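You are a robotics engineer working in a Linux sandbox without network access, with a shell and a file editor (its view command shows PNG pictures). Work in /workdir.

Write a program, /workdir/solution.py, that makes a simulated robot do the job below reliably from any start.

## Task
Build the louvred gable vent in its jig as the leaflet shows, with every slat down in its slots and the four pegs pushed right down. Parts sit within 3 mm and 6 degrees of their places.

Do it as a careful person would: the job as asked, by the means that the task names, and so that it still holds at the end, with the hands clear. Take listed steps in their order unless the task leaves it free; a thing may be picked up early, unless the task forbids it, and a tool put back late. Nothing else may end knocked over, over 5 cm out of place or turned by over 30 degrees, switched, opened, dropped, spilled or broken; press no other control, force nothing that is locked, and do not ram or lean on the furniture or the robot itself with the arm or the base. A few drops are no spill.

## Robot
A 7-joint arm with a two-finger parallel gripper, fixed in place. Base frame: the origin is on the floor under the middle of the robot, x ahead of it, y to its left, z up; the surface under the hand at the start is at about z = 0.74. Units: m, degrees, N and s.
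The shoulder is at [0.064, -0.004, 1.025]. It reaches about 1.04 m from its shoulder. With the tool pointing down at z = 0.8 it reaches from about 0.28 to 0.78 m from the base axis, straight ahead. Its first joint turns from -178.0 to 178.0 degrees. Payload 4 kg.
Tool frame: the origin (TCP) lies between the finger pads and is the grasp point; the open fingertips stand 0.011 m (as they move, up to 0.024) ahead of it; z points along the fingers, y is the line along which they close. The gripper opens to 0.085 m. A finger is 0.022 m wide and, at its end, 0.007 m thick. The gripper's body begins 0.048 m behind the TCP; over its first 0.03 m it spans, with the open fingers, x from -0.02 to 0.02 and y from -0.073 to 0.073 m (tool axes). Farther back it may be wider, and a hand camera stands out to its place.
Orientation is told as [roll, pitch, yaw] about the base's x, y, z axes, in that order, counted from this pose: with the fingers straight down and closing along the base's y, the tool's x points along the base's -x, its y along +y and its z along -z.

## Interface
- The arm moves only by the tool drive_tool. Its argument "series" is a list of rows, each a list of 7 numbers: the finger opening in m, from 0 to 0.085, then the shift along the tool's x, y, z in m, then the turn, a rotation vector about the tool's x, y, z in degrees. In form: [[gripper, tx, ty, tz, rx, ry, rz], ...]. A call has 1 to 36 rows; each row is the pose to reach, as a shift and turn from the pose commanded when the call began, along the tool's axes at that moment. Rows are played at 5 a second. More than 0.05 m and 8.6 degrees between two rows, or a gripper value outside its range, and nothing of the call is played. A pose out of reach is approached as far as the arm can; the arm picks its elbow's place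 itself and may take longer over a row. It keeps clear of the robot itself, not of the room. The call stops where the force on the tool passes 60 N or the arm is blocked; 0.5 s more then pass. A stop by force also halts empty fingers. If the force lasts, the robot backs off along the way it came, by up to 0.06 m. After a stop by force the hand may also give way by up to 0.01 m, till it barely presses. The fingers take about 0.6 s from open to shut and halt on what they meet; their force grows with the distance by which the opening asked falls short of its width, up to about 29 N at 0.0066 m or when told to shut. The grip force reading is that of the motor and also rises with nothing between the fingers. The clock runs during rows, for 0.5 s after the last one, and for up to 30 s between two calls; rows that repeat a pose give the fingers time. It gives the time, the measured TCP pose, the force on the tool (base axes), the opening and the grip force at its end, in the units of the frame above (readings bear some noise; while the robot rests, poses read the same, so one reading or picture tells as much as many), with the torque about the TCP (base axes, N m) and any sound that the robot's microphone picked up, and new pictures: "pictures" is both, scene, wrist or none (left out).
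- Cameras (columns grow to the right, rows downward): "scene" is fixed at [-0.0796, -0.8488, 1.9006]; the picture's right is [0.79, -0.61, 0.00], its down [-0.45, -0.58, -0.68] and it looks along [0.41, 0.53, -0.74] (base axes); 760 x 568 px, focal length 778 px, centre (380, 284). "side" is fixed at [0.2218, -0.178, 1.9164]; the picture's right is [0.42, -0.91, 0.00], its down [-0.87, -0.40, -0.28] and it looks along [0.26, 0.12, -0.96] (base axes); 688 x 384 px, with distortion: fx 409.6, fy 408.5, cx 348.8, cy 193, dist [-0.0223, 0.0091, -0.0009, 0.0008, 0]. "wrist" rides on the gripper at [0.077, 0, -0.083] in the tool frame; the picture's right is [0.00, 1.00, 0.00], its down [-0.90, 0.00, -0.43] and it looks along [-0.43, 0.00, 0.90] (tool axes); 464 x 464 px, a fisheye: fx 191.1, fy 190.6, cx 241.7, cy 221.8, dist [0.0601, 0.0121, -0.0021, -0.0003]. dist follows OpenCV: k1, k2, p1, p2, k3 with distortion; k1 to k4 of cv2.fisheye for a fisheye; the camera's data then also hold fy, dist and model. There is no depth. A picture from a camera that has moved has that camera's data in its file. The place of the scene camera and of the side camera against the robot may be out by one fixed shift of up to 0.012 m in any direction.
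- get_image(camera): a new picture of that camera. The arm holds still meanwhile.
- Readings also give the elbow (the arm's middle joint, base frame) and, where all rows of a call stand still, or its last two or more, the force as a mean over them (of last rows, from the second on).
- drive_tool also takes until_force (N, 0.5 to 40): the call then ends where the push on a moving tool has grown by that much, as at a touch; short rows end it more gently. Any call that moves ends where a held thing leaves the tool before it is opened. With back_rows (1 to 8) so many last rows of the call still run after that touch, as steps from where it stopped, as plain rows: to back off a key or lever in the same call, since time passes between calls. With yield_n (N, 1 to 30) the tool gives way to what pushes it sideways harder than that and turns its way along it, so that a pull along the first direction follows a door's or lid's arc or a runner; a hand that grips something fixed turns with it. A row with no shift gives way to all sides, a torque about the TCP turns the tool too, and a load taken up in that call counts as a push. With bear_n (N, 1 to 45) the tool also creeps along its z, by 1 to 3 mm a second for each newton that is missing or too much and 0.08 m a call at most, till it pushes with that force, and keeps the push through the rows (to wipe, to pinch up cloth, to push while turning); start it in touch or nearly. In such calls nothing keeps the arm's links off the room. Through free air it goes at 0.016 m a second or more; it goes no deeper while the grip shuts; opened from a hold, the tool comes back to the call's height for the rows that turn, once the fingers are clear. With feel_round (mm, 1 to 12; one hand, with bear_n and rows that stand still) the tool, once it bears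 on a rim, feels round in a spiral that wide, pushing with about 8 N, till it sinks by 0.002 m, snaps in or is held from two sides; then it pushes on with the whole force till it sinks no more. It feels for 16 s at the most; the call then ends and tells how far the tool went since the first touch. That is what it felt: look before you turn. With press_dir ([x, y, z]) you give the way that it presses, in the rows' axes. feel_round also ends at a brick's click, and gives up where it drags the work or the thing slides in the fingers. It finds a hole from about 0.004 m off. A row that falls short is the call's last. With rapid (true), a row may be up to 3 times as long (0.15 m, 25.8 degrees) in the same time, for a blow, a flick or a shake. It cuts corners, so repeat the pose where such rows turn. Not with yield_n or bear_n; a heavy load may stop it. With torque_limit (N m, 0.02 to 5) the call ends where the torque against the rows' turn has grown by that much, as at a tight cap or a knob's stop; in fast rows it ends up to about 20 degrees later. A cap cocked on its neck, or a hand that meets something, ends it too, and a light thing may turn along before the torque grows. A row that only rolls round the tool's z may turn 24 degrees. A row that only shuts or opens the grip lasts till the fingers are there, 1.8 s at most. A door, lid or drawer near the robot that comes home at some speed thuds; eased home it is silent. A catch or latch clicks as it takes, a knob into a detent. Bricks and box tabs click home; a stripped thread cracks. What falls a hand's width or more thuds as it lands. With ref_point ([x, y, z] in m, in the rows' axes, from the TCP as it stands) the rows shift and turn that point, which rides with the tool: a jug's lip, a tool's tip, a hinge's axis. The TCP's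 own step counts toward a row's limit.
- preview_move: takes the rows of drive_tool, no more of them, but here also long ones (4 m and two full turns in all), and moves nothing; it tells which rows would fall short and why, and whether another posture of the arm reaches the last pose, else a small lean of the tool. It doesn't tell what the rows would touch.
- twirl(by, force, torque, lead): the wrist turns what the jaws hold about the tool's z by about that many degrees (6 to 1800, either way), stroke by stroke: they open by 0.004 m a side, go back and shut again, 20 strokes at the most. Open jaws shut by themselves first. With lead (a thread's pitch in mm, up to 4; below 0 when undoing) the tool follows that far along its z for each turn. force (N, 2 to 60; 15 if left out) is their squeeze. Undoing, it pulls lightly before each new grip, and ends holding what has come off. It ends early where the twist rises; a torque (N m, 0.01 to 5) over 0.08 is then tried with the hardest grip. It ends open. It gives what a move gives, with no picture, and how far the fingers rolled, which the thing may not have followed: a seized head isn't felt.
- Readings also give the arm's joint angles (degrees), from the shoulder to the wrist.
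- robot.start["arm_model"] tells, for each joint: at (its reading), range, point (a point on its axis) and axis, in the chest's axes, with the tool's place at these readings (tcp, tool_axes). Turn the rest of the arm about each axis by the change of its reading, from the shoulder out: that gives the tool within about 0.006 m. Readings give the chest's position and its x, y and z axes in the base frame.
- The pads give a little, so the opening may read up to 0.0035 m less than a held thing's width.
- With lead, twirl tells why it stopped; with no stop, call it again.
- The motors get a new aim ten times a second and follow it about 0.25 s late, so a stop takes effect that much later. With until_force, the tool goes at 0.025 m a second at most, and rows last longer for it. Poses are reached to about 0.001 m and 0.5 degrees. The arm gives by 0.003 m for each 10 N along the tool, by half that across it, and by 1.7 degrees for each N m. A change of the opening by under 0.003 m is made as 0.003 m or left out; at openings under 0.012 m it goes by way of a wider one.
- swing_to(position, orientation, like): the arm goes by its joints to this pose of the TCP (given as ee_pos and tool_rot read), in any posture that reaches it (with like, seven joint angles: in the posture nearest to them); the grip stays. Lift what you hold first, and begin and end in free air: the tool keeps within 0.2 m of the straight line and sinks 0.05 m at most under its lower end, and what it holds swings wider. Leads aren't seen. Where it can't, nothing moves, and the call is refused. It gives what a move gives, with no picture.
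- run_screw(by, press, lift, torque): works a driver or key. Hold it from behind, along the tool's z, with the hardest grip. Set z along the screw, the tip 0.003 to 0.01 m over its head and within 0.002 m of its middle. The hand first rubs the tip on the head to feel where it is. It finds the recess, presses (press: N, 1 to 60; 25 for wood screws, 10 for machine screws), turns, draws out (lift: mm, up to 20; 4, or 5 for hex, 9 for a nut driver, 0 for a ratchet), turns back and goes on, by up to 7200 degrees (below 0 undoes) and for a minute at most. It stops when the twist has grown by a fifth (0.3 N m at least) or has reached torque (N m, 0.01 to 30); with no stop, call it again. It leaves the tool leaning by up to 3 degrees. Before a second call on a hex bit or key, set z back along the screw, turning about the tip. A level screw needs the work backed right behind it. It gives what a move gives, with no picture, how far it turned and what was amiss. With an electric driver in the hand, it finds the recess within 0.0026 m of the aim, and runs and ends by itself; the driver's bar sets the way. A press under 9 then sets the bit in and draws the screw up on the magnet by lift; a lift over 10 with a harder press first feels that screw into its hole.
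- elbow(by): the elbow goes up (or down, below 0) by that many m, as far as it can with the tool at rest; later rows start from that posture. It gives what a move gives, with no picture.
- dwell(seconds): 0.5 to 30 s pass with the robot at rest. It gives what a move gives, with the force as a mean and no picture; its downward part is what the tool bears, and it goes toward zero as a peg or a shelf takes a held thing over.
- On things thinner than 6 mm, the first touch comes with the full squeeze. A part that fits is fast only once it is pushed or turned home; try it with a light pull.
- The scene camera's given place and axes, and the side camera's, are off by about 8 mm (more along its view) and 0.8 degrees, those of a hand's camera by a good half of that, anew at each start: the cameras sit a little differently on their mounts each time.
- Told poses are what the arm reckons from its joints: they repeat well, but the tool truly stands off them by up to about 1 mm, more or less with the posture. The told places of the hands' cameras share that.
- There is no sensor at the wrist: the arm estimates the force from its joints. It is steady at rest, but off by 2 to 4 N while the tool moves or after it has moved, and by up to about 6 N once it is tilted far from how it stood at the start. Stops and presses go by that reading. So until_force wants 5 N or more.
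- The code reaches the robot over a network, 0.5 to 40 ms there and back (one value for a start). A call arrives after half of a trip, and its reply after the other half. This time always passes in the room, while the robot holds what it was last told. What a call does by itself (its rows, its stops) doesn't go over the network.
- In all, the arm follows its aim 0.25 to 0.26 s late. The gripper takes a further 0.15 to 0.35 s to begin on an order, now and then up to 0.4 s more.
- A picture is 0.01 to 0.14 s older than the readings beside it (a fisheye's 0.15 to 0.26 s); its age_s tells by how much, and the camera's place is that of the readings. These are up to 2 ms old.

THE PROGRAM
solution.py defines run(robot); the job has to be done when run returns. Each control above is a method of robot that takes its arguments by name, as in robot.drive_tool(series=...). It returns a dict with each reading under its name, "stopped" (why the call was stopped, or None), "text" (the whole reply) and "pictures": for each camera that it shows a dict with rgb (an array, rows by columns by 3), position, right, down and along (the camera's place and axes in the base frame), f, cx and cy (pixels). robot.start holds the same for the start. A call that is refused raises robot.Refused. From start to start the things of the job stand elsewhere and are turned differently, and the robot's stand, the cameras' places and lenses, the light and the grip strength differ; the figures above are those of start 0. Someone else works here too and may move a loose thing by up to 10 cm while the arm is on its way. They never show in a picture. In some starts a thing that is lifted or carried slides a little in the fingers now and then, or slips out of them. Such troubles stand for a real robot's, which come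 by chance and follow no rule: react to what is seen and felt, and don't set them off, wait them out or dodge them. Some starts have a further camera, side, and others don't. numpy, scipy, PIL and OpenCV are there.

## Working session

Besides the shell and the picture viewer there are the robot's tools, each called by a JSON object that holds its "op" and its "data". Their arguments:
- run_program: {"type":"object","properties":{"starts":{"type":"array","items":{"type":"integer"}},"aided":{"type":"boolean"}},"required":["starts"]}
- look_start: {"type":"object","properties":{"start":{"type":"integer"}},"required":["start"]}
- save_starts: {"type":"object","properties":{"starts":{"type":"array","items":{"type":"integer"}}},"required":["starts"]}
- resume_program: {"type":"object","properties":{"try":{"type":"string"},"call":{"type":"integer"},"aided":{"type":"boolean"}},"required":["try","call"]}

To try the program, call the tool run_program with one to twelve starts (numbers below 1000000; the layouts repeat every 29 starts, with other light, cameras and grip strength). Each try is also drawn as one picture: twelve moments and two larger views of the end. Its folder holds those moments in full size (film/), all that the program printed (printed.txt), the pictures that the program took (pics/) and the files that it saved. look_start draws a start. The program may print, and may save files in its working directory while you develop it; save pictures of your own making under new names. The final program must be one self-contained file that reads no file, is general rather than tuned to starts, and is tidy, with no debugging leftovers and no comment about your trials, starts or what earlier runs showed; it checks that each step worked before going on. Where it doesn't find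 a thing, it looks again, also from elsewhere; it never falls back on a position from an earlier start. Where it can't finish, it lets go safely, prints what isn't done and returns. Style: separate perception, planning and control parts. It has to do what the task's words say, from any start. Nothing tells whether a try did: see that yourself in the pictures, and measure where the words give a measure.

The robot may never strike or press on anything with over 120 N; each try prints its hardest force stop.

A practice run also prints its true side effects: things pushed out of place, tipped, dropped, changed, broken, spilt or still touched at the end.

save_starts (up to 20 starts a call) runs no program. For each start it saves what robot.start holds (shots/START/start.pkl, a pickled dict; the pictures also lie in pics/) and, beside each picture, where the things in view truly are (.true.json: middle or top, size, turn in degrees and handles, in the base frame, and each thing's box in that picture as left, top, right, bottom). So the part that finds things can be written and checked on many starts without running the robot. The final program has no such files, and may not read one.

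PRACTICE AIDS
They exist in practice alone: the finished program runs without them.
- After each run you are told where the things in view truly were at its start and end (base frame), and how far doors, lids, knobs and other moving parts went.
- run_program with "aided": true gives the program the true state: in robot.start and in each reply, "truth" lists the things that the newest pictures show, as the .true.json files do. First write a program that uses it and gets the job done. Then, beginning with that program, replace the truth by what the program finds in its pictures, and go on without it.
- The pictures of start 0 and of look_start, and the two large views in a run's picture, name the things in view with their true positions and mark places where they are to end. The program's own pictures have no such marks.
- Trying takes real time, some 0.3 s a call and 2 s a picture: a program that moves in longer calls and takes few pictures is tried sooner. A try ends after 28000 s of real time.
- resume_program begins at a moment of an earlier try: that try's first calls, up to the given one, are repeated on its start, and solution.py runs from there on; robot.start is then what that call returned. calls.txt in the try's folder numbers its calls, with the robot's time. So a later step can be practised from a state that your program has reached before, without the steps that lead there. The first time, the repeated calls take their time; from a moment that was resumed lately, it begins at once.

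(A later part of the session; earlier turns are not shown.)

```bash
cd /workdir; cat src/25_finding.py
```

```text
def views_of(views, bodies, count):
    """The views in which some bodies show largest."""
    sizes = [int((view.silhouette(bodies) & view.area).sum()) for view in views]
    return [views[k] for k in np.argsort(sizes)[::-1][:count] if sizes[k] > 100]


def credit(views, bodies, others):
    """How well the views bear out a group of bodies, by edges and by colour: 0 to 1."""
    edges = np.mean([edge_support(views, body, [*bodies, *others]) for body in bodies])
    return float(edges * colour_support(views, bodies[0], [*bodies[1:], *others]))


def settle(views, group, frame, others):
    """A group of bodies fitted to the views from a rough frame, as (credit, bodies)."""
    bodies = placed(group, frame)
    fit(views, [Unknown(body, body.freedom) for body in bodies], bodies, others, (3, 2, 1.5, 1))
    return credit(views, bodies, others) * (clearance(bodies[0], others, 0.01) > -0.002), bodies


def onto_colour(views, group, frame):
    """The frame nearby in which a group of bodies covers the most of its colour."""
    def moved(step):
        return frame @ shift(*step[:2]) @ turn(step[2] * Z)

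    colour = group[0].shape.colour
    return moved(climb(lambda step: overlap(views, placed(group, moved(step)), colour), (0.008, 0.004, 2), 2))


def find_group(views, group, middle, radius, others, tries=6):
    """The likeliest place of a group of bodies on the table, as (credit, bodies)."""
    main, found = group[0], [(0.0, [])]
    size = np.ptp(apply(main.pose, main.shape.corners), axis=0)[:2]
    plan = PlaneMap(views, main.shape.colour, TABLE_Z + main.highest, middle, radius, min(0.004, size.min() / 5))
    frames = [on_table(x, y, angle + 90 * (size[1] > size[0]))
              for x, y, angle in plan.rectangles(size.max(), size.min(), 5 * tries)]
    frames = [frame for frame in frames if clearance(placed(group, frame)[0], others, 0.01) > -0.005]
    turns = {SLAT_RACK: range(0, 360, 45), STRIP: [0], SLAT: [0]}.get(main.shape, [0, 180])
    for frame in frames[:tries]:
        near = views_of(views, placed(group, frame), 3)
        for angle in turns if near else ():
            start = frame @ turn(angle * Z)
            found += [settle(near, group, rough, others) for rough in (start, onto_colour(near, group, start))]
        if max(score for score, _ in found) > 0.7:
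            break
    return max(found, key=lambda result: result[0])


def find_part(views, part, middle, radius, others):
    """A single part, as (credit, bodies): where it last stood, or standing or fallen elsewhere."""
    near = views_of(views, [part], 4)
    found = [settle(near, [part], shift(*step * part.pose[:3, 0]), others) for step in (0, -0.007, 0.007)]
    for _, (body,) in found:
        body.holder = part.holder
    attitudes = ([] if part.shape in (SLAT, PEG) else [UPRIGHT]) + FALLEN[part.shape]
    for attitude in attitudes:
        if max(score for score, _ in found) < 0.65:
            found.append(find_group(views, [resting(part.shape, attitude)], middle, radius, others))
    return max(found, key=lambda result: result[0])


def align_jig(views, frame, eye=None):
    """The jig and its jamb, moved from a rough frame onto their colours; with them the eye."""
    def score(step):
        bodies[:] = placed(JIG_GROUP, frame @ shift(*step[:2]) @ turn(step[2] * Z))
        if eye:
            eye.pose = shift(*step[3:]) @ CAMERA_MOUNT
        return overlap(views, bodies, "wood") + overlap(views, bodies[1:], "red")

    bodies = []
    climb(score, (0.008, 0.008, 2) + (0.008,) * (3 if eye else 0))
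    return bodies


def find_jig(views, middle, radius):
    """The rough frame of the jig, from the red jamb that stands on its board; or None."""
    best, found = 0.75, None
    for x, y, angle in PlaneMap(views, "red", TABLE_Z + 0.055, middle, radius, 0.004).rectangles(0.328, 0.024, 6):
        for frame in (on_table(x, y, angle + flip) @ shift(y=-JAMB_Y * MM) for flip in (0, 180)):
            near = views_of(views, placed(JIG_GROUP, frame), 2)
            jig, jamb = align_jig(near, frame)
            score = np.sqrt(colour_support(near, jig, [jamb]) * colour_support(near, jamb))
            if score > best:
                best, found = score, jig.pose
    return found


def calibrate(views, frame, eye):
    """Fits the jig, its jamb and the camera's place on the hand to views from several sides."""
    bodies = align_jig(views[:3], frame, eye)
    unknowns = [Unknown(body, LYING) for body in bodies] + [Unknown(eye, MOUNTED, expected=CAMERA_MOUNT)]
    fit(views[:3], unknowns, bodies, windows=(5, 4, 3, 2, 1.5))
    fit(views, unknowns, bodies, windows=(3, 2, 1.5))
    fit(views, unknowns + [slack_of(view) for view in views], bodies, windows=(1.5, 1, 1, 0.8, 0.8))
    return bodies


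def find_leaflet(views, jig):
    """The leaflet that leans behind the jig, from its outline."""
    rows = LEAFLET.samples[(LEAFLET.samples[:, 2] > 0) & (LEAFLET.samples[:, 5] == 0)][::3]
    sides = np.equal.outer(rows[:, 12], np.unique(rows[:, 12]))
    grid = list(itertools.product(np.arange(-0.2, 0.2, 0.012), np.arange(0.1, 0.28, 0.008)))
    poses = np.array([[jig.pose @ shift(x, y) @ turn(angle * Z) @ LEAFLET_LEAN for x, y in grid]
                      for angle in range(-18, 19, 2)])
    found, sought = np.zeros((2, *poses.shape[:2], sides.shape[1]))
    for view in views:
        grey = cv2.GaussianBlur(view.logs.mean(axis=2), (0, 0), 1.5)
        slopes = np.dstack([cv2.Sobel(grey, cv2.CV_32F, *order) / 8 for order in ((1, 0), (0, 1))])
        for k, batch in enumerate(poses):
            pixels, ahead = (view.pixels(np.einsum("nij,kj->nki", batch[:, :3, :3], local) + batch[:, None, :3, 3])
                             for local in (rows[:, :3], rows[:, :3] + MM * rows[:, 3:6]))
            normals = unit(ahead - pixels)[..., ::-1] * [-1, 1]
            across = np.abs(np.sum(view.look_up(slopes, pixels) * normals, axis=-1))
            inside = view.look_up(view.area, pixels, cv2.INTER_NEAREST).astype(float)
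            found[k] += (inside * across / (across + 0.02)) @ sides
            sought[k] += inside @ sides
    scores = np.prod(found / (sought + 2) + 0.1, axis=-1)
    return Body(LEAFLET, poses[np.unravel_index(scores.argmax(), scores.shape)])


def locate_held(view, held, others):
    """Fits a held part, which may have slid down or swivelled between the pads."""
    def attempt(drop, pitch):
        start = shift(*-drop * view.tool[2, :3] * [1, 0, 1]) @ turn_about(pitch * Y, pad) @ held.pose
        body = Body(held.shape, start, held=True)
        fit([view], [Unknown(body, SLIDDEN, pivot=pad, expected=held.pose)], [body], others, (4, 3, 2, 1.5, 1))
        return edge_support([view], body, others) - drop - abs(pitch) / 500, body.pose

    pad = (0, 0, fingertip(view.opening) - 0.008)
    starts = itertools.product((0, 0.006, 0.012), (0, -2, 2, -4.5, 4.5, -8, 8))
    held.pose = max((attempt(*start) for start in starts), key=lambda found: found[0])[1]


class Bench:
    """What is known about the things on the table."""

    def __init__(self):
        self.jig = None
        self.fixtures, self.seated, self.loose = [], [], []
        self.missing = [placed(group, on_table(0, 0, 0)) for group in KIT]      # as they last stood
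        self.vacated = []       # frames on the table from which parts have been taken

    def bodies(self, *without):
        return [body for body in self.fixtures + self.seated + self.loose if body not in without]

    def find_jig(self, views, close, frame, eye):
        """Takes in the jig and the leaflet, if the close views bear the jig out."""
        jig, jamb = calibrate(close, frame, eye)
        if credit(close, [jig, jamb], []) > 0.55:
            self.jig, self.seated = jig, [jamb]
            self.fixtures = [jig, find_leaflet(views + close, jig)]
        return self.jig is not None

    def confirm(self, views, body):
        """Fits a loose body afresh; tells whether it still is where it was."""
        fitted = Body(body.shape, body.pose)
        fit(views, [Unknown(fitted, body.freedom)], [fitted], self.bodies(body), (3, 2, 1.5, 1, 1))
        there = edge_support(views, fitted, self.bodies(body)) > 0.55
        if there:
            body.pose = fitted.pose
        return there

    def review(self, views, middle, radius):
        """Counts the loose bodies about a place as missing, unless the views bear them out."""
        for body in [body for body in self.loose if np.linalg.norm((body.centre - middle)[:2]) < radius]:
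            if body in self.loose and not self.confirm(views, body):
                group = [body] + [other for other in self.loose if other.holder is body]
                self.loose = [other for other in self.loose if other not in group]
                self.missing.append(group)

    def search(self, views, middle, radius):
        """Looks for all that is missing; tells whether all has been found."""
        for group in list(self.missing):
            main = group[0]
            if main.shape in FALLEN:
                score, bodies = find_part(views, main, middle, radius, self.bodies())
            else:
                frame = on_table(*main.centre[:2], heading(main.pose[:3, 0]))
                score, bodies = find_group(views, placed(group, inverse(frame)), middle, radius, self.bodies())
            if score > 0.45:
                bodies[0].astray = main.astray
                for body in bodies[1:]:
                    body.holder = bodies[0]
                self.loose += bodies
                self.missing.remove(group)
        return not self.missing

    def sight(self, view, subject, spread):
        """Fits a held or released part together with the work in the jig; tells its support."""
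        unknowns = [Unknown(subject, spread), slack_of(view, 0.0005)] + [Unknown(body, SEATED) for body in self.seated]
        fit([view], unknowns, [subject, self.jig, *self.seated], self.loose, (4, 3, 2, 1.5, 1, 1), 0.35)
        return edge_support([view], subject, self.bodies())
```

```bash
cd /workdir; cat src/30_planning.py; cat src/35_plans.py
```

```text
# ----------------------------------------------------------------------------------------------
# Planning
# ----------------------------------------------------------------------------------------------

WIDE = 0.085            # the widest opening
RELEASE = 0.007         # how much the fingers open to let go of a part


class Kinematics:
    """The arm's joints and poses, for postures with the elbow straight up."""

    def __init__(self, start):
        model, chest = start["arm_model"], np.array(start["chest position"])
        self.at, self.limits = np.array(model["at"]), np.array(model["range"])
        self.points, self.axes = np.array(model["point"]) + chest, unit(np.array(model["axis"]))
        self.tool = pose_from_axes(np.array(model["tcp"]) + chest, *model["tool_axes"])
        links = self.links(np.zeros(7))
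        upright = np.array([apply(link, point) for link, point in zip(links, self.points)])
        self.upright_tool = links[-1] @ self.tool
        self.shoulder = np.array([*upright[0, :2], upright[1, 2]])
        self.upper_arm, self.forearm = upright[3, 2] - upright[1, 2], upright[5, 2] - upright[3, 2]
        self.hand, self.offset = self.upright_tool[2, 3] - upright[5, 2], upright[5, 1] - upright[0, 1]

    def links(self, joints):
        motions = [turn_about(axis * change, point)
                   for axis, point, change in zip(self.axes, self.points, joints - self.at)]
        return list(itertools.accumulate(motions, np.matmul))

    def pose(self, joints):
        return self.links(joints)[-1] @ self.tool

    def joints(self, pose):
        """The joint angles for a tool pose, or None if it isn't well within reach."""
        wrist = apply(pose, -self.hand * Z) - self.shoulder
        out = np.sqrt(max(wrist[0] ** 2 + wrist[1] ** 2 - self.offset ** 2, 1e-6))
        bend = (out ** 2 + wrist[2] ** 2 - self.upper_arm ** 2 - self.forearm ** 2) / (2 * self.upper_arm * self.forearm)
        if abs(bend) >= 1:
            return None
        elbow = np.arccos(bend)
        swing = heading(wrist) - heading((out, self.offset))
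        lean = np.degrees(np.arctan2(out, wrist[2])
                          - np.arctan2(self.forearm * np.sin(elbow), self.upper_arm + self.forearm * bend))
        rest = inverse(turn(swing * Z) @ turn((lean + np.degrees(elbow)) * Y)) @ pose @ inverse(self.upright_tool)
        fifth, sixth, seventh = Rotation.from_matrix(rest[:3, :3]).as_euler("ZYZ", degrees=True)
        joints = np.array([swing, lean, 0, np.degrees(elbow), -fifth, sixth, -seventh])
        room = np.minimum(joints - self.limits[:, 0], self.limits[:, 1] - joints)
        return joints if (room > (5, 5, 0, 3, 45, 5, 8)).all() and joints[3] > 15 and sixth > 10 else None

    def strain(self, pose):
        """How awkward a pose is for the arm: 0 if easy, infinite if out of reach."""
        joints = self.joints(pose)
        if joints is None:
            return np.inf
        return max(0, 30 - joints[3]) / 20 + max(0, 25 - joints[5]) / 15 + max(0, abs(joints[6]) - 140) / 25


def hand_at(pose, opening):
    return Body(hand_shape(round(opening, 3)), pose)


def raised(pose, by):
    return shift(z=by) @ pose


def route(kinematics, start, goal, opening, load, obstacles, margin=0.02):
    """Tool poses that lead up from the start, over everything, and down to the goal; or None."""
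    def movers(pose):
        return [hand_at(pose, opening)] + ([Body(load.shape, pose @ load.pose)] if load else [])

    def room(pose):
        return min(min(clearance(body, obstacles, margin), body.lowest - TABLE_Z) for body in movers(pose))

    def lifted(pose, height):
        """The pose lifted to a height, and drawn in towards the arm as far as that needs."""
        inward = unit((kinematics.shoulder - pose[:3, 3]) * [1, 1, 0])
        rise = max(0.0, height - min(body.lowest for body in movers(pose)))
        for pull in np.arange(0, rise / 2 + 0.011, 0.005):
            joints = kinematics.joints(shift(*pull * inward + rise * Z) @ pose)
            if joints is not None:
                return joints
        return None

    for height in TABLE_Z + np.array([0.115, 0.15, 0.19, 0.24, 0.3, 0.1, 0.085, 0.07]):
        first, last = lifted(start, height), lifted(goal, height)
        if first is None or last is None:
            continue
        count = 2 + int(np.max(np.abs(last - first) / [2.5, 2.5, 5, 4, 6, 6, 6]))
        poses = [kinematics.pose(joints) for joints in np.linspace(first, last, count)]
        if all(room(pose) > margin - 1e-6 for pose in poses):
            return [pose for pose in poses if min(distance_between(pose, end) + angle_between(pose, end) * MM
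                                                  for end in (start, goal)) > 0.004] + [goal]
    return None


def fingers_at(point, pitch, opening, corner=0.0):
    """The tool pose with the fingertips at a point, or with their lower corner there.

    The fingers close along y. The camera is towards x, and they point that way by the pitch.
    """
    return shift(*point) @ turn(-pitch * Y) @ turn(180 * X) @ shift(corner * (pitch > 0), 0, -fingertip(opening))


def viewpoint(position, bearing, pitch=0.0):
    """The tool pose that puts the camera at a position, on the side of the tool given by a bearing."""
    attitude = turn(bearing * Z) @ turn(-pitch * Y) @ turn(180 * X)
    return shift(*position) @ attitude @ shift(*-CAMERA_MOUNT[:3, 3])


class Seat:
    """Where a part belongs: midway between two anchors on bodies that are already in the jig."""

    def __init__(self, label, shape, anchors, lips=(), secure=16, up=Z):
        self.label, self.shape, self.anchors, self.up = label, shape, anchors, up
        self.lips = np.multiply(lips, MM)       # how far out the part is where it may catch
        self.secure = secure * MM               # how far out it may be let go
        self.travel = max(self.lips, default=0.0)

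    @property
    def pose(self):
        first, second = (apply(body.pose, np.multiply(point, MM)) for body, point in self.anchors)
        along = unit(second - first)
        across = unit(np.cross(self.up, along))
        return pose_from_axes((first + second) / 2, along, across, np.cross(along, across))

    def backed_out(self, pose, by):
        return shift(*by * self.up) @ pose


def seats(bench):
    """The seats in the leaflet's order; each is worked out once the parts before it are in."""
    jig, back = bench.jig, bench.seated[0]
    yield Seat("front jamb", FRONT_JAMB, [(jig, (x, -JAMB_Y, BOARD + 25)) for x in (-164, 164)], [13.7], 3.5)
    front = bench.seated[-1]
    for number, x in enumerate(SLOT_XS, 1):
        anchors = [(jamb, x * X + 1.5 * SLOT_UP) for jamb in (front, back)]
        yield Seat(f"slat {number}", SLAT, anchors, [62], 45, jig.pose[:3, :3] @ SLOT_UP)
    for number, x in enumerate((RAIL_X, -RAIL_X), 1):
        yield Seat(f"rail {number}", RAIL, [(jamb, x * X) for jamb in (front, back)], [50, 25], 3.5)
    rails = bench.seated[-1], bench.seated[-2]
    for number, y in enumerate((JAMB_Y, -JAMB_Y), 1):
        yield Seat(f"cover strip {number}", STRIP, [(rail, (y, 0, 32.5)) for rail in rails])
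    for number, (strip, x) in enumerate(itertools.product(bench.seated[-2:], (RAIL_X, -RAIL_X)), 1):
        yield Seat(f"peg {number}", PEG, [(strip, (x + step, 0, -15)) for step in (-1, 1)], [60], 45)


def parking(body):
    """A seat for a part that is to stand where an upright body stands."""
    return Seat("parking place", body.shape, [(body, -X), (body, X)])


# Ways to hold each part: the attitude in which it rests, the best pitch of the tool, depths of the
# fingertips below its top and offsets along it (mm, the best first).
GRIPS = {FRONT_JAMB: [(attitude, 15, (22,), (0, 20, -20, -40)) for attitude in (UPRIGHT, turn(180 * Z))],
         RAIL: [(UPRIGHT, 10, (20, 16), (0, -20, 20, -40))],
         STRIP: [(UPRIGHT, 5, (13.5,), (0, 30, -30, -60))],
         SLAT: [(UPRIGHT, 0, (20, 16), (0, -20, -40)), (ON_SIDE, 0, (7,), (0, -20, 20))],
         PEG: [(UPRIGHT, 0, (17.5,), (0,)), (TIP_AHEAD, 50, (11,), (-25,))]}
HALF_TURNS = [UPRIGHT] + [turn(180 * axis) for axis in (Z, X, Y)]
SYMMETRIES = {FRONT_JAMB: HALF_TURNS[:1], RAIL: HALF_TURNS[:2], STRIP: HALF_TURNS, SLAT: HALF_TURNS,
              PEG: [turn(angle * Z) for angle in range(0, 360, 15)]}

Hold = collections.namedtuple("Hold", "cost pose width attitude")
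Grasp = collections.namedtuple("Grasp", "cost hold taken opening seated short")


@functools.lru_cache(maxsize=None)
def holds(shape):
    """Tool poses in a part's frame by which it can be held, the best first."""
    found = []
    for attitude, best_pitch, depths, offsets in GRIPS[shape]:
        _, width, height = np.ptp(apply(attitude, shape.corners), axis=0)
        for pitch, depth, along in itertools.product(range(0, 61, 5), depths, offsets):
            tips = (along * MM, 0, height / 2 - depth * MM + 0.0115 * np.sin(np.radians(pitch)))
            cost = abs(pitch - best_pitch) / 25 + abs(along - offsets[0]) / 40 + (depths[0] - depth) / 6
            if abs(pitch - best_pitch) <= 45:
                found.append(Hold(cost, inverse(attitude) @ fingers_at(tips, pitch, width), width, attitude))
    return sorted(found, key=lambda hold: hold.cost)


def way_out(pose, up):
    """The way along which open fingers come off a part: upwards, but square to their closing."""
    free = up - (up @ pose[:3, 1]) * pose[:3, 1]
    return unit(free) if np.linalg.norm(free) > 0.5 else -pose[:3, 2]


def pose_cost(kinematics, pose, opening, obstacles, *ways):
    """How awkward and how tight it is for the hand to be at a pose, and to go some ways from it."""
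    poses = [pose] + [shift(*share * way) @ pose for way in ways for share in (1, 0.3)]
    strain = max(kinematics.strain(pose) for pose in poses) if pose[2, 2] < -0.4 else np.inf
    if strain == np.inf or hand_at(pose, opening).lowest < TABLE_Z + 0.0005:
        return np.inf
    room = min(clearance(hand_at(pose, opening), obstacles, 0.006) for pose in poses)
    return strain + (0.006 - room) / 0.003 if room > 0.001 else np.inf


def cheapest(options, cost):
    """The cheapest of (extra cost, option) pairs, as (whole cost, option)."""
    best = np.inf, None
    for extra, option in sorted(options, key=lambda pair: pair[0]):
        if extra < best[0]:
            best = min(best, (extra + cost(*option), option), key=lambda pair: pair[0])
    return best


def plan_grasp(kinematics, part, seat, obstacles):
    """The best grasp that serves both to take a part and to seat it; or None."""
    def taking(spin, opening):
        pose = part.pose @ spin @ hold.pose
        return pose_cost(kinematics, pose, opening, obstacles, 0.05 * way_out(pose, Z))

    def seating(spin, short):
        pose = seat.backed_out(goal @ spin @ hold.pose, short)
        return pose_cost(kinematics, pose, hold.width + RELEASE, obstacles,
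                         (seat.travel + 0.025 - short) * seat.up, 0.04 * way_out(pose, seat.up))

    best, goal, spins = None, seat.pose, SYMMETRIES[part.shape]
    shorts = [short for short in (0, 0.01, 0.02, 0.03, 0.042) if short == 0 or short < seat.secure > 0.03]
    for hold in holds(part.shape):
        if best and hold.cost >= best.cost:
            break
        facing_up = [spin for spin in spins if (part.pose @ spin @ inverse(hold.attitude))[2, 2] > 0.6]
        take, taken = cheapest([((0.01 - slack) * 100, (spin, hold.width + 2 * slack))
                                for spin in facing_up for slack in (0.01, 0.007, 0.004)], taking)
        if take < np.inf:
            put, seated = cheapest([(short * 50, (spin, short)) for spin in spins for short in shorts], seating)
            if hold.cost + take + put < (best.cost if best else np.inf):
                best = Grasp(hold.cost + take + put, hold, *taken, *seated)
    return best


def plan_press(kinematics, seat, obstacles, tool):
    """The tool pose, turned little from a given one, with shut fingertips on a seated part; or None."""
    tops = [seat.pose @ spin @ fingers_at(seat.shape.high * Z, pitch, 0.0, 0.01)
            for spin in SYMMETRIES[seat.shape] for pitch in range(0, 46, 5)]
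    options = [(angle_between(top, tool) / 60 + (1 + top[:3, 2] @ seat.up) * 10, (top,))
               for top in tops if top[:3, 2] @ seat.up < 0]
    cost, option = cheapest(options, lambda top: pose_cost(kinematics, top, 0.0, obstacles, 0.06 * seat.up))
    return option[0] if cost < np.inf else None


def plan_rake(kinematics, part, seat, obstacles):
    """Tool poses that draw a flat part sideways into reach with the open fingers; or None."""
    outward = part.pose[:3, 1] * np.sign(part.pose[:3, 1] @ (part.centre - kinematics.shoulder))
    frame = on_table(*part.centre[:2], heading(outward))
    for pull in np.arange(0.02, 0.22, 0.025):
        drawn = Body(part.shape, shift(*-pull * outward) @ part.pose)
        if clearance(drawn, obstacles) < 0.03:
            return None
        if plan_grasp(kinematics, drawn, seat, obstacles):
            for pitch in (25, 35, 45, 55):
                beyond = part.shape.high[1] + 0.008 + 0.012 * np.tan(np.radians(pitch))
                start = frame @ fingers_at((beyond, 0, 0.003), pitch, WIDE, 0.0115)
                poses = [start, shift(*-(pull + 0.028) * outward) @ start]
                if all(pose_cost(kinematics, pose, WIDE, obstacles, 0.05 * Z) < 0.5 for pose in poses):
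                    return poses
    return None


def plan_clearing(kinematics, bench, seat):
    """A loose part that is in the way of a step, a place to park it, and a grasp; or None."""
    parts = [part for part in bench.loose if part.shape is seat.shape]
    for other, frame in itertools.product(bench.loose, bench.vacated):
        if other.shape in (RAIL, STRIP) and other.shape is not seat.shape:
            parked, = placed([resting(other.shape)], frame)
            if clearance(parked, bench.bodies(other)) > 0.015 and any(
                    plan_grasp(kinematics, part, seat, bench.bodies(other, part) + [parked]) for part in parts):
                grasp = plan_grasp(kinematics, other, parking(parked), bench.bodies(other))
                if grasp:
                    return other, parking(parked), grasp
    return None


def plan_view(kinematics, position, bearing=None):
    """An easy tool pose with the camera near a position, leaning outwards as far as needed; or None."""
    outward = unit((position - kinematics.shoulder) * [1, 1, 0])
    options = []
    for pitch, back, swing in itertools.product((0, 10, 20, 30), (0, 0.04, 0.08, 0.14, -0.05), (0, -20, 20, -45, 45)):
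        facing = swing + (heading(outward) if bearing is None else bearing)
        pose = viewpoint(position - back * outward, facing, pitch)
        options.append((2 * kinematics.strain(pose) + pitch / 30 + abs(back) / 0.05 + abs(swing) / 30, pose))
    cost, pose = min(options, key=lambda option: option[0])
    return pose if cost < np.inf else None


def wiggle(seat, goal, start, end, reach=0.0012):
    """Tool poses that work a part inwards from one depth to another, shaking it to all sides."""
    frame, poses = seat.pose, []
    spin = 0 if seat.shape is PEG else 0.7 * np.degrees(reach / seat.shape.high[0])
    for row, share in enumerate(np.linspace(0, 1, 34)):
        size = min(1, 3 * share, 8 * (1 - share))
        x, y, angle = size * np.sin(row * np.array([0.55, 0.95, 0.7]))
        offset = frame @ shift(reach * x, reach * y) @ turn(spin * angle * Z) @ inverse(frame)
        poses.append(seat.backed_out(offset @ goal, start + share * (end - start)))
    return poses
```

```bash
cd /workdir; cat src/40_control.py; cat src/50_job.py; cat dev/x_dev.py dev/build.py dev/viz.py dev/sv.py dev/t23.py dev/tr.py dev/show.py lay.py
```

```text
# ----------------------------------------------------------------------------------------------
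# Control
# ----------------------------------------------------------------------------------------------

class Trouble(Exception):
    """A step didn't work out."""


class Slipped(Trouble):
    """The held part has left the fingers."""


class Arm:
    """Moves the tool through poses in the base frame, and takes pictures."""

    def __init__(self, robot):
        self.robot, self.kinematics, self.eye = robot, Kinematics(robot.start), Eye()
        self.reading = robot.start
        self.aim = self.pose        # the commanded pose, from which rows count
        self.grip = min(0.085, self.reading["opening"])
        self.holding = 0.0          # the width of what is held

    @property
    def pose(self):
        return tool_pose(self.reading)

    @property
    def opening(self):
        return self.reading["opening"]

    def play(self, poses, touching=False, **options):
        """Plays poses as rows of one call; tells whether all of them were reached."""
        start = self.aim
        steps = [inverse(start) @ pose for pose in poses]
        rows = [[float(v) for v in (self.grip, *step[:3, 3], *rotation_vector(step))] for step in steps]
        self.reading = self.robot.drive_tool(series=rows, **options)
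        arrived = not self.reading["stopped"] and distance_between(self.pose, poses[-1]) < (0.015 if touching else 0.004)
        if not arrived:
            way = [blend(a, b, share) for a, b in zip([start] + poses, poses) for share in np.linspace(0, 1, 11)]
            nearest = min(way, key=lambda pose: distance_between(pose, self.pose))
            self.aim = nearest if distance_between(nearest, self.pose) < 0.003 else self.pose
        elif touching or distance_between(start, poses[-1]) < 0.001:
            self.aim = poses[-1]
        else:
            self.aim = shift(*(poses[-1] - self.pose)[:3, 3] * 0.6) @ self.pose     # landings scatter
        if self.opening < self.holding - 0.0035:
            self.holding = 0.0
            raise Slipped("the part slipped out of the fingers")
        return arrived

    def follow(self, poses, step=0.035, swing=7.0, **options):
        """Goes through poses in straight lines, at most a step and a swing in each row."""
        rows, last = [], self.aim
        for pose in poses:
            count = 1 + int(max(distance_between(last, pose) / step, angle_between(last, pose) / swing))
            rows += [blend(last, pose, (k + 1) / count) for k in range(count)]
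            last = pose
        while rows:
            part = list(itertools.takewhile(lambda pose: angle_between(self.aim, pose) < 150, rows[:36]))
            rows = rows[len(part):]
            if not self.play(part, **options):
                return False
        return True

    def swing(self, pose):
        """Goes to a pose by the joints, into the posture with the elbow up."""
        self.reading = self.robot.swing_to(position=[float(v) for v in pose[:3, 3]],
                                           orientation=[float(v) for v in tool_angles(pose)],
                                           like=[float(v) for v in self.kinematics.joints(pose)])
        self.aim = self.pose

    def raise_elbow(self):
        if abs(self.reading["joint angles"][2]) > 15:
            self.reading = self.robot.elbow(by=0.3)

        if abs(opening - self.grip) > 0.001:
            self.grip, self.holding = opening, 0.0
            self.play([self.aim] * 3)

    def look(self):
        """A view from where the arm stands, once it is at rest."""
        self.play([self.aim], pictures="wrist")
        return View(self.reading["pictures"]["wrist"], self.opening, self.eye)


class Bench:
    """What is known about the things on the table."""

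    def __init__(self):
        self.jig = None
        self.seated, self.loose, self.fixtures = [], [], []

    def bodies(self, *without):
        return [body for body in self.fixtures + self.seated + self.loose if body not in without]


class Builder:
    """Surveys the table, then takes the parts one by one and seats them."""

    def __init__(self, robot):
        self.arm, self.bench, self.held = Arm(robot), Bench(), None
        self.kinematics = self.arm.kinematics

    def travel(self, goal):
        arm = self.arm
        poses = route(self.kinematics, arm.aim, goal, arm.opening, self.held, self.bench.bodies())
        if poses is None:
            raise Trouble("no free way for the arm")
        if not arm.follow(poses):
            raise Trouble(f"the arm was stopped on its way: {arm.reading['stopped']}")

    def view_from(self, position, bearing=None):
        """A list with the view from about a position; empty if the arm can't get there."""
        pose = plan_view(self.kinematics, np.asarray(position), bearing)
        if pose is None or clearance(hand_at(pose, self.arm.grip), self.bench.bodies()) < 0.02:
            return []
        self.travel(pose)
        return [self.arm.look()]

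    def survey_jig(self):
        arm, bench, views = self.arm, self.bench, []
        axis = self.kinematics.shoulder * [1, 1, 0]
        for azimuth in (25, -25, 75, -75, 125, -125):
            position = axis + apply(turn(azimuth * Z), (0.56, 0, TABLE_Z + 0.43))
            if not views:
                arm.swing(viewpoint(position, azimuth))
            views += self.view_from(position)
            arm.eye.balance(views)
            frame = find_jig(views[-2:], axis + apply(turn(azimuth * Z), (0.3, 0, 0)), 0.75) if len(views) > 1 else None
            if frame is None:
                continue
            close = []
            for x, y, z, bearing in ((0.1, -0.03, 0.27, 0), (0, -0.06, 0.3, 90), (-0.1, -0.03, 0.27, 180),
                                     (-0.13, 0, 0.21, 165), (0, 0.03, 0.21, 90), (0.13, 0, 0.21, 15)):
                close += self.view_from(apply(frame, (x, y, z)), heading(frame[:3, 0]) + bearing)
            jig, jamb = calibrate(close, frame, arm.eye)
            note("jig", pp(jig.pose), pp(inverse(jig.pose) @ jamb.pose), credit(close, [jig, jamb], []), (arm.eye.pose - CAMERA_MOUNT)[:3, 3] / MM)
            if credit(close, [jig, jamb], []) > 0.55:
                bench.jig, bench.seated = jig, [jamb]
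                bench.fixtures = [jig, find_leaflet(views + close, jig)]
                return views + close
        raise Trouble("the jig is not to be seen")

    def survey_parts(self, views):
        bench = self.bench
        for x, y in ((0.3, -0.1), (0.55, -0.05), (0.33, 0.08), (0, -0.2), (-0.3, -0.12), (-0.3, 0.08), (-0.5, 0.03)):
            views += self.view_from(apply(bench.jig.pose, (x, y, 0.3)))
        for group in [[standing(FRONT_JAMB)], RACK_GROUP, BLOCK_GROUP] + 2 * [[standing(STRIP)], [standing(RAIL)]]:
            score, bodies = find_group(views, group, bench.jig.centre, 0.8, bench.bodies())
            note(group[0].shape.name, score, pp(bodies[0].pose))
            if score < 0.35:
                raise Trouble(f"no {group[0].shape.name} is to be seen")
            bench.loose += bodies

    def refit(self, views, part, spread):
        others = self.bench.bodies(part)
        before = part.pose
        fit(views, [Unknown(part, spread)], [part], others, (3, 2, 1.5, 1, 1))
        score = edge_support(views, part, others)
        note("  refit", score, pp(inverse(before) @ part.pose))
        return score

    def take(self, seat):
        arm, bench = self.arm, self.bench
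        plans = [(plan_grasp(self.kinematics, part, seat, bench.bodies(part)), part)
                 for part in bench.loose if part.shape is seat.shape]
        grasp, part = min(((grasp, part) for grasp, part in plans if grasp), key=lambda plan: plan[0].cost)
        note(seat.label, "cost", grasp.cost, "hold", pp(grasp.hold), grasp.opening)
        spread = (0.003, 0.003, 0.0003, 1, 1, 3) if part.shape in (SLAT, PEG) else LYING
        upright = part.pose @ grasp.taken
        arm.set_grip(0.085)
        views = self.view_from(part.centre * [1, 1, 0] + (highest(part) + 0.17) * Z, heading(upright[:3, 0]))
        self.refit(views, part, spread)
        self.travel(raised(part.pose @ grasp.taken @ grasp.hold, 0.04))
        arm.set_grip(grasp.opening)
        self.refit(views + [arm.look()], part, spread)
        part.pose = part.pose @ grasp.taken
        pose = part.pose @ grasp.hold
        if not arm.follow([raised(pose, 0.03), pose], step=0.005, until_force=8):
            raise Trouble("touched something")
        arm.set_grip(0.0)
        view = arm.look()
        bench.loose.remove(part)
        slip = inverse(view.tool) @ part.pose @ grasp.hold
        pinched = shift(slip[0, 3], 0, slip[2, 3]) @ turn(rotation_vector(slip)[1] * Y) @ inverse(grasp.hold)
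        self.held, self.origin = Body(part.shape, pinched, held=True), part
        arm.holding = arm.opening
        if part.shape not in (SLAT, PEG):
            fit([view], [Unknown(self.held, PINCHED)], [self.held], bench.bodies(), (3, 2, 1.5, 1, 1))
        note("  held", arm.opening, pv(slip), pv(self.held.pose @ inverse(pinched)), edge_support([view], self.held, bench.bodies(), within=1.5))
        if not arm.follow([raised(arm.aim, 0.03)], step=0.01, until_force=20):
            raise Trouble("stuck")
        return grasp

    def aim_at(self, seat, grasp):
        """Looks at the held part and its seat; gives the told tool pose that puts it there."""
        arm, bench, held = self.arm, self.bench, self.held
        view = arm.look()
        before = held.pose
        loose = held.copy()
        score = edge_support([view], held, bench.bodies()), locate_held(view, loose, bench.bodies())
        note("  loose", pv(loose.pose @ inverse(before)), *score)
        if held.shape not in (SLAT, PEG) and score[1] > score[0] + 0.05:
            held.pose = loose.pose
        grip = Unknown(held, (0.0003, 0.0001, 0.0001, 0.1, 0.1, 0.1))
        shown = [held, bench.jig, *bench.seated]
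        spreads = fit([view], [grip, slack_of(view, 0.0005)] + [Unknown(body, SEATED) for body in bench.seated], shown,
            bench.loose, (4, 3, 2, 1.5, 1, 1), 0.35)
        goal = seat.pose @ grasp.seated @ inverse(held.pose) @ inverse(view.slack)
        note("  aim", pv(held.pose @ inverse(before)), "slack", pv(view.slack))
        return goal

    def insert(self, seat, goal):
        """Works the held part in as far as it goes; tells how far it then stands out."""
        arm = self.arm

        def height():
            return float((arm.pose - goal)[:3, 3] @ seat.up)

        def work_in(start):
            arm.play(wiggle(seat, goal, start, start - 0.004), touching=True)
            note("  wig", start / MM, height() / MM, arm.reading["force"])
            return height() < start - 0.0015

        for lip in seat.lips:
            if height() > lip - 0.002:
                arm.follow([seat.backed_out(goal, lip - 0.001)], step=0.003, until_force=8, touching=True)
                if not work_in(min(height(), lip + 0.016) - 0.001 if arm.reading["stopped"] else lip - 0.001):
                    return height()
        for _ in range(3):
            arm.follow([seat.backed_out(goal, -0.012)], step=0.0025, until_force=20 if seat.shape is PEG else 10, touching=True)
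            if height() < seat.slack or not work_in(height() - 0.001):
                break
        return height()

    def press(self, seat, grasp, force):
        """Pushes a part home with the shut fingertips; tells how far it then stands out."""
        arm = self.arm
        top = seat.pose @ grasp.seated @ touch_pose(seat.shape, grasp.pitch)
        arm.follow([seat.backed_out(arm.aim, 0.03)], step=0.01)
        arm.set_grip(0.0)
        arm.follow([seat.backed_out(top, 0.016), seat.backed_out(top, -0.02)], step=0.002, until_force=force, touching=True)
        height = float((arm.pose - top)[:3, 3] @ seat.up)
        note("  pressed", height / MM, arm.reading["force"], arm.reading["stopped"])
        return height

    def put(self, seat, grasp):
        arm, bench, held = self.arm, self.bench, self.held
        goal = seat.pose @ grasp.seated @ inverse(held.pose)
        self.travel(seat.backed_out(goal, seat.travel + 0.025))
        goal = self.aim_at(seat, grasp)
        for attempt in range(4):
            arm.follow([seat.backed_out(goal, seat.travel + (0.016 if held.shape in (SLAT, PEG) else 0.008))], step=0.01)
            goal = self.aim_at(seat, grasp)
            height = self.insert(seat, goal)
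            note("  down", height / MM, arm.reading["force"])
            if height < seat.slack:
                break
        else:
            raise Trouble("jammed")
        view = arm.look()
        arm.set_grip(held.shape.size[1] + RELEASE)
        part, self.held = Body(held.shape, seat.pose), None
        bench.seated.append(part)
        if part.shape in (PEG, SLAT):
            self.press(seat, grasp, 25 if part.shape is PEG else 10)
        arm.follow([seat.backed_out(arm.aim, 0.04)], step=0.01)
        view = arm.look()
        fit([view], [Unknown(part, (0.002,) * 3 + (1,) * 3), slack_of(view, 0.0005)], [bench.jig, *bench.seated], bench.loose, (3, 2, 1.5, 1, 1), 0.35)
        note("  seated", pv(inverse(seat.pose) @ part.pose), edge_support([view], part, bench.bodies()))
        part.pose = seat.pose

    def recover(self):
        arm, bench = self.arm, self.bench
        where = arm.pose @ self.held.pose
        self.held = None
        note("SLIP", self.origin.shape.name, pp(where), "from", pp(self.origin.pose), arm.reading["text"][-200:].replace("\n", ";"))
        arm.follow([raised(arm.aim, 0.05)])
        arm.set_grip(0.085)
        views = []
        for x, y, z in ((0, 0, 0.24), (0.09, 0, 0.24), (0, 0.09, 0.24), (-0.09, 0, 0.24), (0, -0.09, 0.24)):
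            views += self.view_from(np.array([where[0, 3] + x, where[1, 3] + y, TABLE_Z + z]))
        part = self.origin
        if part.shape in (SLAT, PEG):
            score = self.refit(views, part, (0.003, 0.003, 0.0003, 1, 1, 3))
        else:
            score, (part,) = find_group(views, [standing(part.shape)], where[:3, 3], 0.3, bench.bodies())
        note("  refound", score, pp(part.pose))
        if score < 0.55:
            raise Trouble("lost")
        bench.loose.append(part)

    def build(self):
        self.survey_parts(self.survey_jig())
        for seat in seats(self.bench):
            for attempt in range(4):
                try:
                    self.put(seat, self.take(seat))
                    break
                except Slipped:
                    self.recover()
        self.arm.follow([raised(self.arm.aim, 0.1)])


def run(robot):
    Builder(robot).build()
import pickle, traceback, time
np.set_printoptions(suppress=True, precision=2, linewidth=200)
_log = open('notes.txt', 'w'); _calls = [0]; _views = []
def pp(T): return f'[{T[0,3]*1000:.1f} {T[1,3]*1000:.1f} {T[2,3]*1000:.1f} h{heading(T[:3,0]):.2f} t{np.degrees(np.arccos(np.clip(T[2,2],-1,1))):.2f}]'
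def pv(T): return '[%.1f %.1f %.1f | %.2f %.2f %.2f]' % (*T[:3,3]*1000, *rotation_vector(T))
def note(*a):
    print(f'c{_calls[0]} v{len(_views)-1}', *[('%.4g' % x if isinstance(x, (float, np.floating)) else x) for x in a], file=_log, flush=True)
class Spy:
    def __init__(self, robot): self.robot, self.start, self.Refused, self.f = robot, robot.start, robot.Refused, open('trace.txt', 'w')
    def __getattr__(self, name):
        def call(**k):
            r = getattr(self.robot, name)(**k); _calls[0] += 1
            print(_calls[0], name, {a: (np.round(b[-1], 4).tolist(), len(b)) if a == 'series' else b for a, b in k.items()}, '->', r['text'].replace('\n', '; ')[:900], file=self.f, flush=True)
            return r
        return call
_look = Arm.look
def look(self):
    v = _look(self); b = _builder[0]
    rec = dict(pic=self.reading['pictures']['wrist'], opening=self.opening, eye=self.eye.pose, cast=self.eye.cast, call=_calls[0], truth=self.reading.get('truth'),
               bodies=[(x.shape.name, x.pose, x.held) for x in b.bench.bodies() + ([b.held] if b.held else [])])
    pickle.dump(rec, open(f'view{len(_views):03d}.pkl', 'wb')); _views.append(0)
    return v
Arm.look = look
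_builder = []
def run(robot):
    b = Builder(Spy(robot)); _builder.append(b)
    try: b.build()
    except Exception: note(traceback.format_exc()); print(traceback.format_exc().splitlines()[-1])
    import resource; note('end', b.arm.reading['clock'], time.process_time(), 'MB', resource.getrusage(resource.RUSAGE_SELF).ru_maxrss // 1024)
import glob,sys
def source(): return ''.join(open(f).read() for f in sorted(glob.glob('/workdir/src/*.py'))).rstrip()+'\n'
if __name__=='__main__':
    s=source(); open('/workdir/dev/sol.py','w').write(s)
    extra=''.join('\n\n'+open(f'/workdir/dev/{n}.py').read() for n in sys.argv[1:])
    open('/workdir/solution.py','w').write(s+extra)
from sol import *
import pickle
from mont import grid
np.set_printoptions(suppress=True,precision=2,linewidth=170)
def draw(view,bodies,sc=2,crop=340,others=()):
    im=cv2.resize(view.rgb[:crop,:,::-1],None,fx=sc,fy=sc,interpolation=cv2.INTER_CUBIC); area=view.area
    cs,_=cv2.findContours(area,cv2.RETR_LIST,cv2.CHAIN_APPROX_NONE); cv2.drawContours(im,[(c*sc).astype(np.int32) for c in cs],-1,(255,120,0),1)
    for b in bodies:
        s=Sighting(view,b,list(bodies)+list(others),2); r,w=s.match(view,1)
        for u,a,c in zip(s.pixels,r,w): cv2.circle(im,tuple((((u+0.5)*sc-0.5)*8).astype(int)),7,(0,255,0) if c>0.2 and abs(a)<1 else (0,0,255),-1,cv2.LINE_AA,3)
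    return im
def pp(T): return f'[{T[0,3]*1000:.1f} {T[1,3]*1000:.1f} {T[2,3]*1000:.1f} h{heading(T[:3,0]):.2f} t{np.degrees(np.arccos(np.clip(T[2,2],-1,1))):.2f}]'
def save(ims,n=2): cv2.imwrite('/workdir/v/a.png',grid(ims,n))
SH={s.name:s for s in (JIG,RAIL,STRIP,SLAT,PEG,BACK_JAMB,FRONT_JAMB,PEG_BLOCK,SLAT_RACK,LEAFLET)}
def load(run,k):
    import glob
    r=pickle.load(open(glob.glob(f'/workdir/runs/{run}*/view{k:03d}.pkl')[0],'rb')); eye=Eye(); eye.pose=r['eye']; eye.cast=r['cast']
    return View(r['pic'],r['opening'],eye),[Body(SH[n],p,h) for n,p,h in r['bodies']]
from tr import *
import os,time; sys.path.insert(0,'/workdir'); os.chdir('/workdir')
from lay import truth
NAMES={'front jamb':'front jamb','rail':'notched rail','cover strip':'cover strip','slat':'louvre slat','peg':'tall peg'}
def survey(run):
    R=[pickle.load(open(f,'rb')) for f in sorted(glob.glob(f'/workdir/runs/{run}/view*.pkl'))[:18]]
    R=[r for r in R if len(r['bodies'])<=3]
    if not R or len(R[-1]['bodies'])<3: return None
    eye=Eye(); eye.pose=R[-1]['eye']; eye.cast=R[-1]['cast']
    return [View(r['pic'],r['opening'],eye) for r in R],[Body(SH[n],p) for n,p,h in R[-1]['bodies']]
def err(run,bodies):
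    T=truth(int(run.split('start')[1])%29); e=0
    for b in bodies:
        if b.shape.name in NAMES:
            e=max(e,min([np.linalg.norm(np.array(t['centre'])-b.centre) for t in T if t['name']==NAMES[b.shape.name]]))
    return e*1000
RUNS=[r.split('/')[-1] for r in sorted(glob.glob('/workdir/runs/01[12]_*'))]
from sv import *
from multiprocessing import Pool
def one(run):
    r=survey(run)
    if not r: return run
    V,B=r; t0=time.process_time(); out=[]
    for g in [[standing(FRONT_JAMB)], RACK_GROUP, BLOCK_GROUP] + 2 * [[standing(STRIP)], [standing(RAIL)]]:
        sc,bs=find_group(V,g,B[0].centre,0.8,B); B=B+bs; out.append(f'{sc:.2f}/{err(run,bs):.0f}')
    return run+' '+' '.join(out)+f' {time.process_time()-t0:.0f}s'
cv2.setNumThreads(1)
with Pool(2) as p:
    for l in p.imap(one,RUNS): print(l)
from viz import *
import glob,sys
def recs(run):
    for f in sorted(glob.glob(f'/workdir/runs/{run}/view*.pkl')):
        yield int(f[-7:-4]), pickle.load(open(f,'rb'))
def things(r):
    t=r['truth']
    return t['things'] if isinstance(t,dict) else (t or [])
def tool_of(r):
    p=r['pic']; return pose_from_axes(*(p[k] for k in ("position","right","down","along")))@inverse(CAMERA_MOUNT)
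if __name__=='__main__':
  for run in sorted(glob.glob('/workdir/runs/'+sys.argv[1]+'*')):
    run=run.split('/')[-1]; line=[]; first=None
    for k,r in recs(run):
        held=[b for b in r['bodies'] if b[2]]
        if not held: first=None; continue
        n,p,_=held[0]; T=tool_of(r); c=(T@p)[:3,3]
        th=things(r)
        if not th: continue
        t=min(th,key=lambda t:np.linalg.norm(np.array(t['centre'])-c))
        d=(apply(inverse(T),t['centre'])-p[:3,3])*1000
        tilt=np.degrees(np.arccos(abs((T@p)[2,2])))
        if np.abs(d).max()>2.2: line.append(f"v{k} {n[:5]} {np.round(d,1)} tilt {t['tilt']}/{tilt:.0f}")
    print(run,'; '.join(line))
from viz import *
import sys
run,sc,n,over=sys.argv[1],float(sys.argv[2]),int(sys.argv[3]),int(sys.argv[4]); ims=[]
for k in map(int,sys.argv[5:]):
    v,B=load(run,k); im=draw(v,B if over else [],sc,330); cv2.putText(im,str(k),(5,25),0,0.8,(0,255,255),2); ims.append(im)
save(ims,n)
import pickle,cv2,numpy as np,json,glob
def truth(s):
    out=[]
    for c in ['scene','side','wrist']:
        try: T=json.load(open(f'shots/{s}/pics/000_{c}.true.json'))['things']
        except Exception: continue
        for t in T:
            if not any(t['name']==o['name'] and np.allclose(t['centre'],o['centre']) for o in out): out.append(t)
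    return out
if __name__=='__main__':
  for s in range(29):
    T=truth(s)
    f=lambda n:[(t['centre'][0],t['centre'][1],int(t['yaw'])) for t in T if t['name']==n]
    sl=f('louvre slat')
    print(s,len(T),'J',*f('front jamb'),'S',len(sl),sl[0],sl[-1][:2],'R',*f('notched rail'),'C',*f('cover strip'),'B',*f('narrow peg block'), {t['foot_top_z'][0] for t in T}, {t['name'] for t in T}-{'front jamb','louvre slat','notched rail','cover strip','narrow peg block','tall peg'} or '')
  print({(t['name'],tuple(t['size'])) for s in range(29) for t in truth(s)})
```

```bash
cd /workdir; ls runs | tr '\n' ' '; ls runs/011_start100 | tr '\n' ' ' | cut -c1-600; echo; ls runs/011*100/film runs/011*100/pics | head -30; cat runs/011*100/notes.txt | head -70; nproc; free -g
```

```text
003_start0 004_start0 005_start0 006_start19 006_start3 006_start7 007_start3 008_start3 009_start3 009_start7 010_start7 011_start100 011_start101 011_start102 011_start103 011_start104 011_start105 011_start107 011_start108 011_start109 011_start110 011_start111 011_start112 012_start100 012_start102 012_start104 012_start105 012_start112 012_start113 012_start114 012_start115 012_start116 012_start117 012_start118 012_start119 calls.txt film film.png notes.txt pics printed.txt solution.py trace.txt view000.pkl view001.pkl view002.pkl view003.pkl view004.pkl view005.pkl view006.pkl view007.pkl view008.pkl view009.pkl view010.pkl view011.pkl view012.pkl view013.pkl view014.pkl view015.pkl view016.pkl view017.pkl view018.pkl view019.pkl view020.pkl view021.pkl view022.pkl view023.pkl view024.pkl view025.pkl view026.pkl view027.pkl view028.pkl view029.pkl view030.pkl view031.pkl view032.pkl view033.pkl view034.pkl 

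runs/011_start100/film:
00_0s.png
01_14s.png
02_33s.png
03_50s.png
04_61s.png
05_99s.png
06_116s.png
07_137s.png
08_156s.png
09_174s.png
10_207s.png
11_224s.png

runs/011_start100/pics:
000_scene.json
000_scene.png
000_side.json
000_side.png
000_wrist.json
000_wrist.png
004_wrist.json
004_wrist.png
007_wrist.json
007_wrist.png
010_wrist.json
010_wrist.png
012_wrist.json
012_wrist.png
015_wrist.json
c17 v7 jig [534.9 -30.6 740.0 h-90.04 t0.00] [-0.2 77.0 37.1 h0.03 t0.01] 0.6926 [5.14 2.35 8.56]
c31 v14 front jamb 0.8291 [377.8 -51.9 765.1 h-99.25 t0.00]
c31 v14 slat rack 0.5637 [635.1 344.0 753.0 h-28.03 t0.00]
c31 v14 peg block 0.4989 [402.5 269.8 756.0 h64.02 t0.00]
c31 v14 cover strip 0.8674 [459.8 -398.6 747.3 h-0.80 t0.00]
c31 v14 rail 0.8107 [502.4 -327.3 764.9 h6.28 t0.00]
c31 v14 cover strip 0.7914 [482.1 -501.4 747.3 h1.16 t0.00]
c31 v14 rail 0.686 [547.2 -250.7 765.0 h164.70 t0.00]
c31 v14 front jamb cost 0 hold [-6.0 0.0 28.5 h0.00 t165.00] 0.044
c33 v15   refit 0.888 [0.1 -0.1 0.0 h-0.06 t0.00]
c36 v16   refit 0.9319 [-0.1 0.0 0.0 h0.02 t0.00]
c39 v17   held 0.0239 [0.2 0.3 -0.7 | -0.16 -0.36 0.14] [-0.2 0.3 -0.6 | 0.07 0.00 0.17] 0.9037
c42 v18   loose [-0.1 -0.0 0.2 | -0.00 0.17 -0.01] 0.8521 0.8551
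c42 v18   aim [0.0 -0.0 -0.0 | 0.00 0.04 -0.01] slack [0.1 -0.1 -0.1 | -0.03 0.00 0.00]
c44 v19   loose [-0.1 -0.0 0.1 | -0.03 0.03 0.00] 0.8271 0.8177
c44 v19   aim [-0.0 -0.0 0.0 | -0.01 -0.01 0.01] slack [-0.0 -0.2 -0.1 | -0.03 0.01 -0.02]
c45 v19   lip [-0.9 0.5 10.8 | -0.13 0.31 -0.14] [-0.3 -2.4 -1. ]
c46 v19   wig [-0.1 0.1 8.3 | -0.13 0.11 -0.04] [ 0.3 -1.4 -1.8]
c47 v19   down [-0.2 0.5 0.5 | -0.13 0.01 -0.04] [ 0.2 -1.8 -0.1] stopped in row 6: the force on the tool changed by as much as was asked; the commanded pose now lies on the row's line, as far along as the tool got
c51 v21   seated [0.1 0.3 -0.2 | -0.03 -0.26 0.01] 0.8463
c51 v21 slat 1 cost 0.3 hold [0.0 0.0 35.7 h0.00 t180.00] 0.022
c54 v22   refit 0.7754 [-0.5 -0.3 -0.1 h-0.24 t0.68]
c57 v23   refit 0.7995 [-0.1 0.1 -0.2 h0.12 t0.44]
c60 v24   held 0.008 [-1.2 -0.4 0.0 | -0.23 -0.47 0.28] [-0.7 0.9 1.4 | 0.60 0.01 0.05] 0.7322
c63 v25   loose [-0.8 -0.3 -5.3 | -0.01 4.07 -0.01] 0.52 0.8673
c63 v25   aim [0.0 -0.1 -0.0 | -0.04 0.00 0.00] slack [-0.5 0.0 0.2 | -0.04 0.02 -0.01]
c65 v26   loose [-0.9 -0.2 -5.3 | 0.05 3.98 -0.06] 0.5296 0.82
c65 v26   aim [-0.1 -0.1 -0.0 | -0.02 0.02 0.00] slack [-0.2 0.1 0.0 | -0.01 0.02 -0.02]
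c66 v26   lip [-0.1 0.2 60.1 | 0.02 -0.21 0.01] [-1.11 -1.76  0.07]
c67 v26   wig [0.2 -0.1 56.7 | 0.02 0.00 0.37] [-2.    0.5  -0.64]
c68 v26   down [0.3 0.2 -3.0 | 0.02 0.35 -0.13] [-3.71 -0.41  4.8 ] None
c72 v28   seated [0.0 -0.3 2.2 | 0.03 0.14 -0.25] 0
c72 v28 slat 2 cost 0.3 hold [0.0 0.0 35.7 h0.00 t180.00] 0.022
c75 v29   refit 0.6854 [-0.4 -0.3 -0.2 h-0.15 t0.68]
c78 v30   refit 0.8679 [-0.4 -0.2 -0.4 h0.18 t0.11]
c81 v31   held 0.008 [-0.8 0.2 -0.5 | -0.15 -0.11 -0.06] [-0.8 0.7 2.2 | 0.46 -0.35 -0.01] 0.7237
c84 v32   loose [0.8 -0.2 1.1 | -0.01 -3.65 -0.02] 0.6007 0.7801
c84 v32   aim [0.1 -0.1 0.0 | -0.05 -0.02 0.01] slack [-0.4 0.3 -0.1 | -0.01 0.03 -0.04]
c86 v33   loose [1.0 -0.1 2.1 | 0.00 -3.72 -0.01] 0.5278 0.7708
c86 v33   aim [0.2 -0.0 0.0 | -0.02 -0.03 0.01] slack [-0.5 0.2 0.1 | -0.00 0.03 -0.02]
c87 v33   lip [-0.6 0.4 59.5 | 0.09 0.12 -0.07] [-1.5   0.5   0.35]
c88 v33   wig [-0.4 0.1 56.6 | 0.09 -0.02 -0.07] [-1.81 -2.4   1.13]
c89 v33   down [0.0 -0.1 8.1 | -0.01 0.12 -0.07] [-3.41 -0.98  0.98] stopped in row 24: the force on the tool changed by as much as was asked; the commanded pose now lies on the row's line, as far along as the tool got
c91 v34   loose [1.2 -0.0 1.9 | -0.01 -4.76 0.04] 0.4498 0.7232
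c91 v34   aim [0.1 -0.0 0.0 | -0.01 -0.02 0.06] slack [-0.2 0.0 0.1 | -0.01 0.02 -0.02]
c92 v34   lip [-0.2 0.4 59.2 | 0.06 0.06 -0.08] [-1.6   0.21  0.63]
c93 v34   wig [-1.0 -0.1 56.6 | -0.14 0.06 0.20] [-0.8  -1.91  0.35]
c94 v34   down [-0.0 -0.1 7.8 | -0.14 0.20 0.20] [-0.7  -1.55  0.99] stopped in row 24: the force on the tool changed by as much as was asked; the commanded pose now lies on the row's line, as far along as the tool got
c94 v34 Traceback (most recent call last):
  File "solution.py", line 1345, in run
    try: b.build()
         ~~~~~~~^^
  File "solution.py", line 1311, in build
    self.put(seat, self.take(seat))
    ~~~~~~~~^^^^^^^^^^^^^^^^^^^^^^^
  File "solution.py", line 1290, in put
    raise Trouble("jammed")
<run_path>.Trouble: jammed

c94 v34 end 223.9 24.08 MB 230
2
               total        used        free      shared  buff/cache   available
Mem:               3           0           3           0           0           3
Swap:              0           0           0
```

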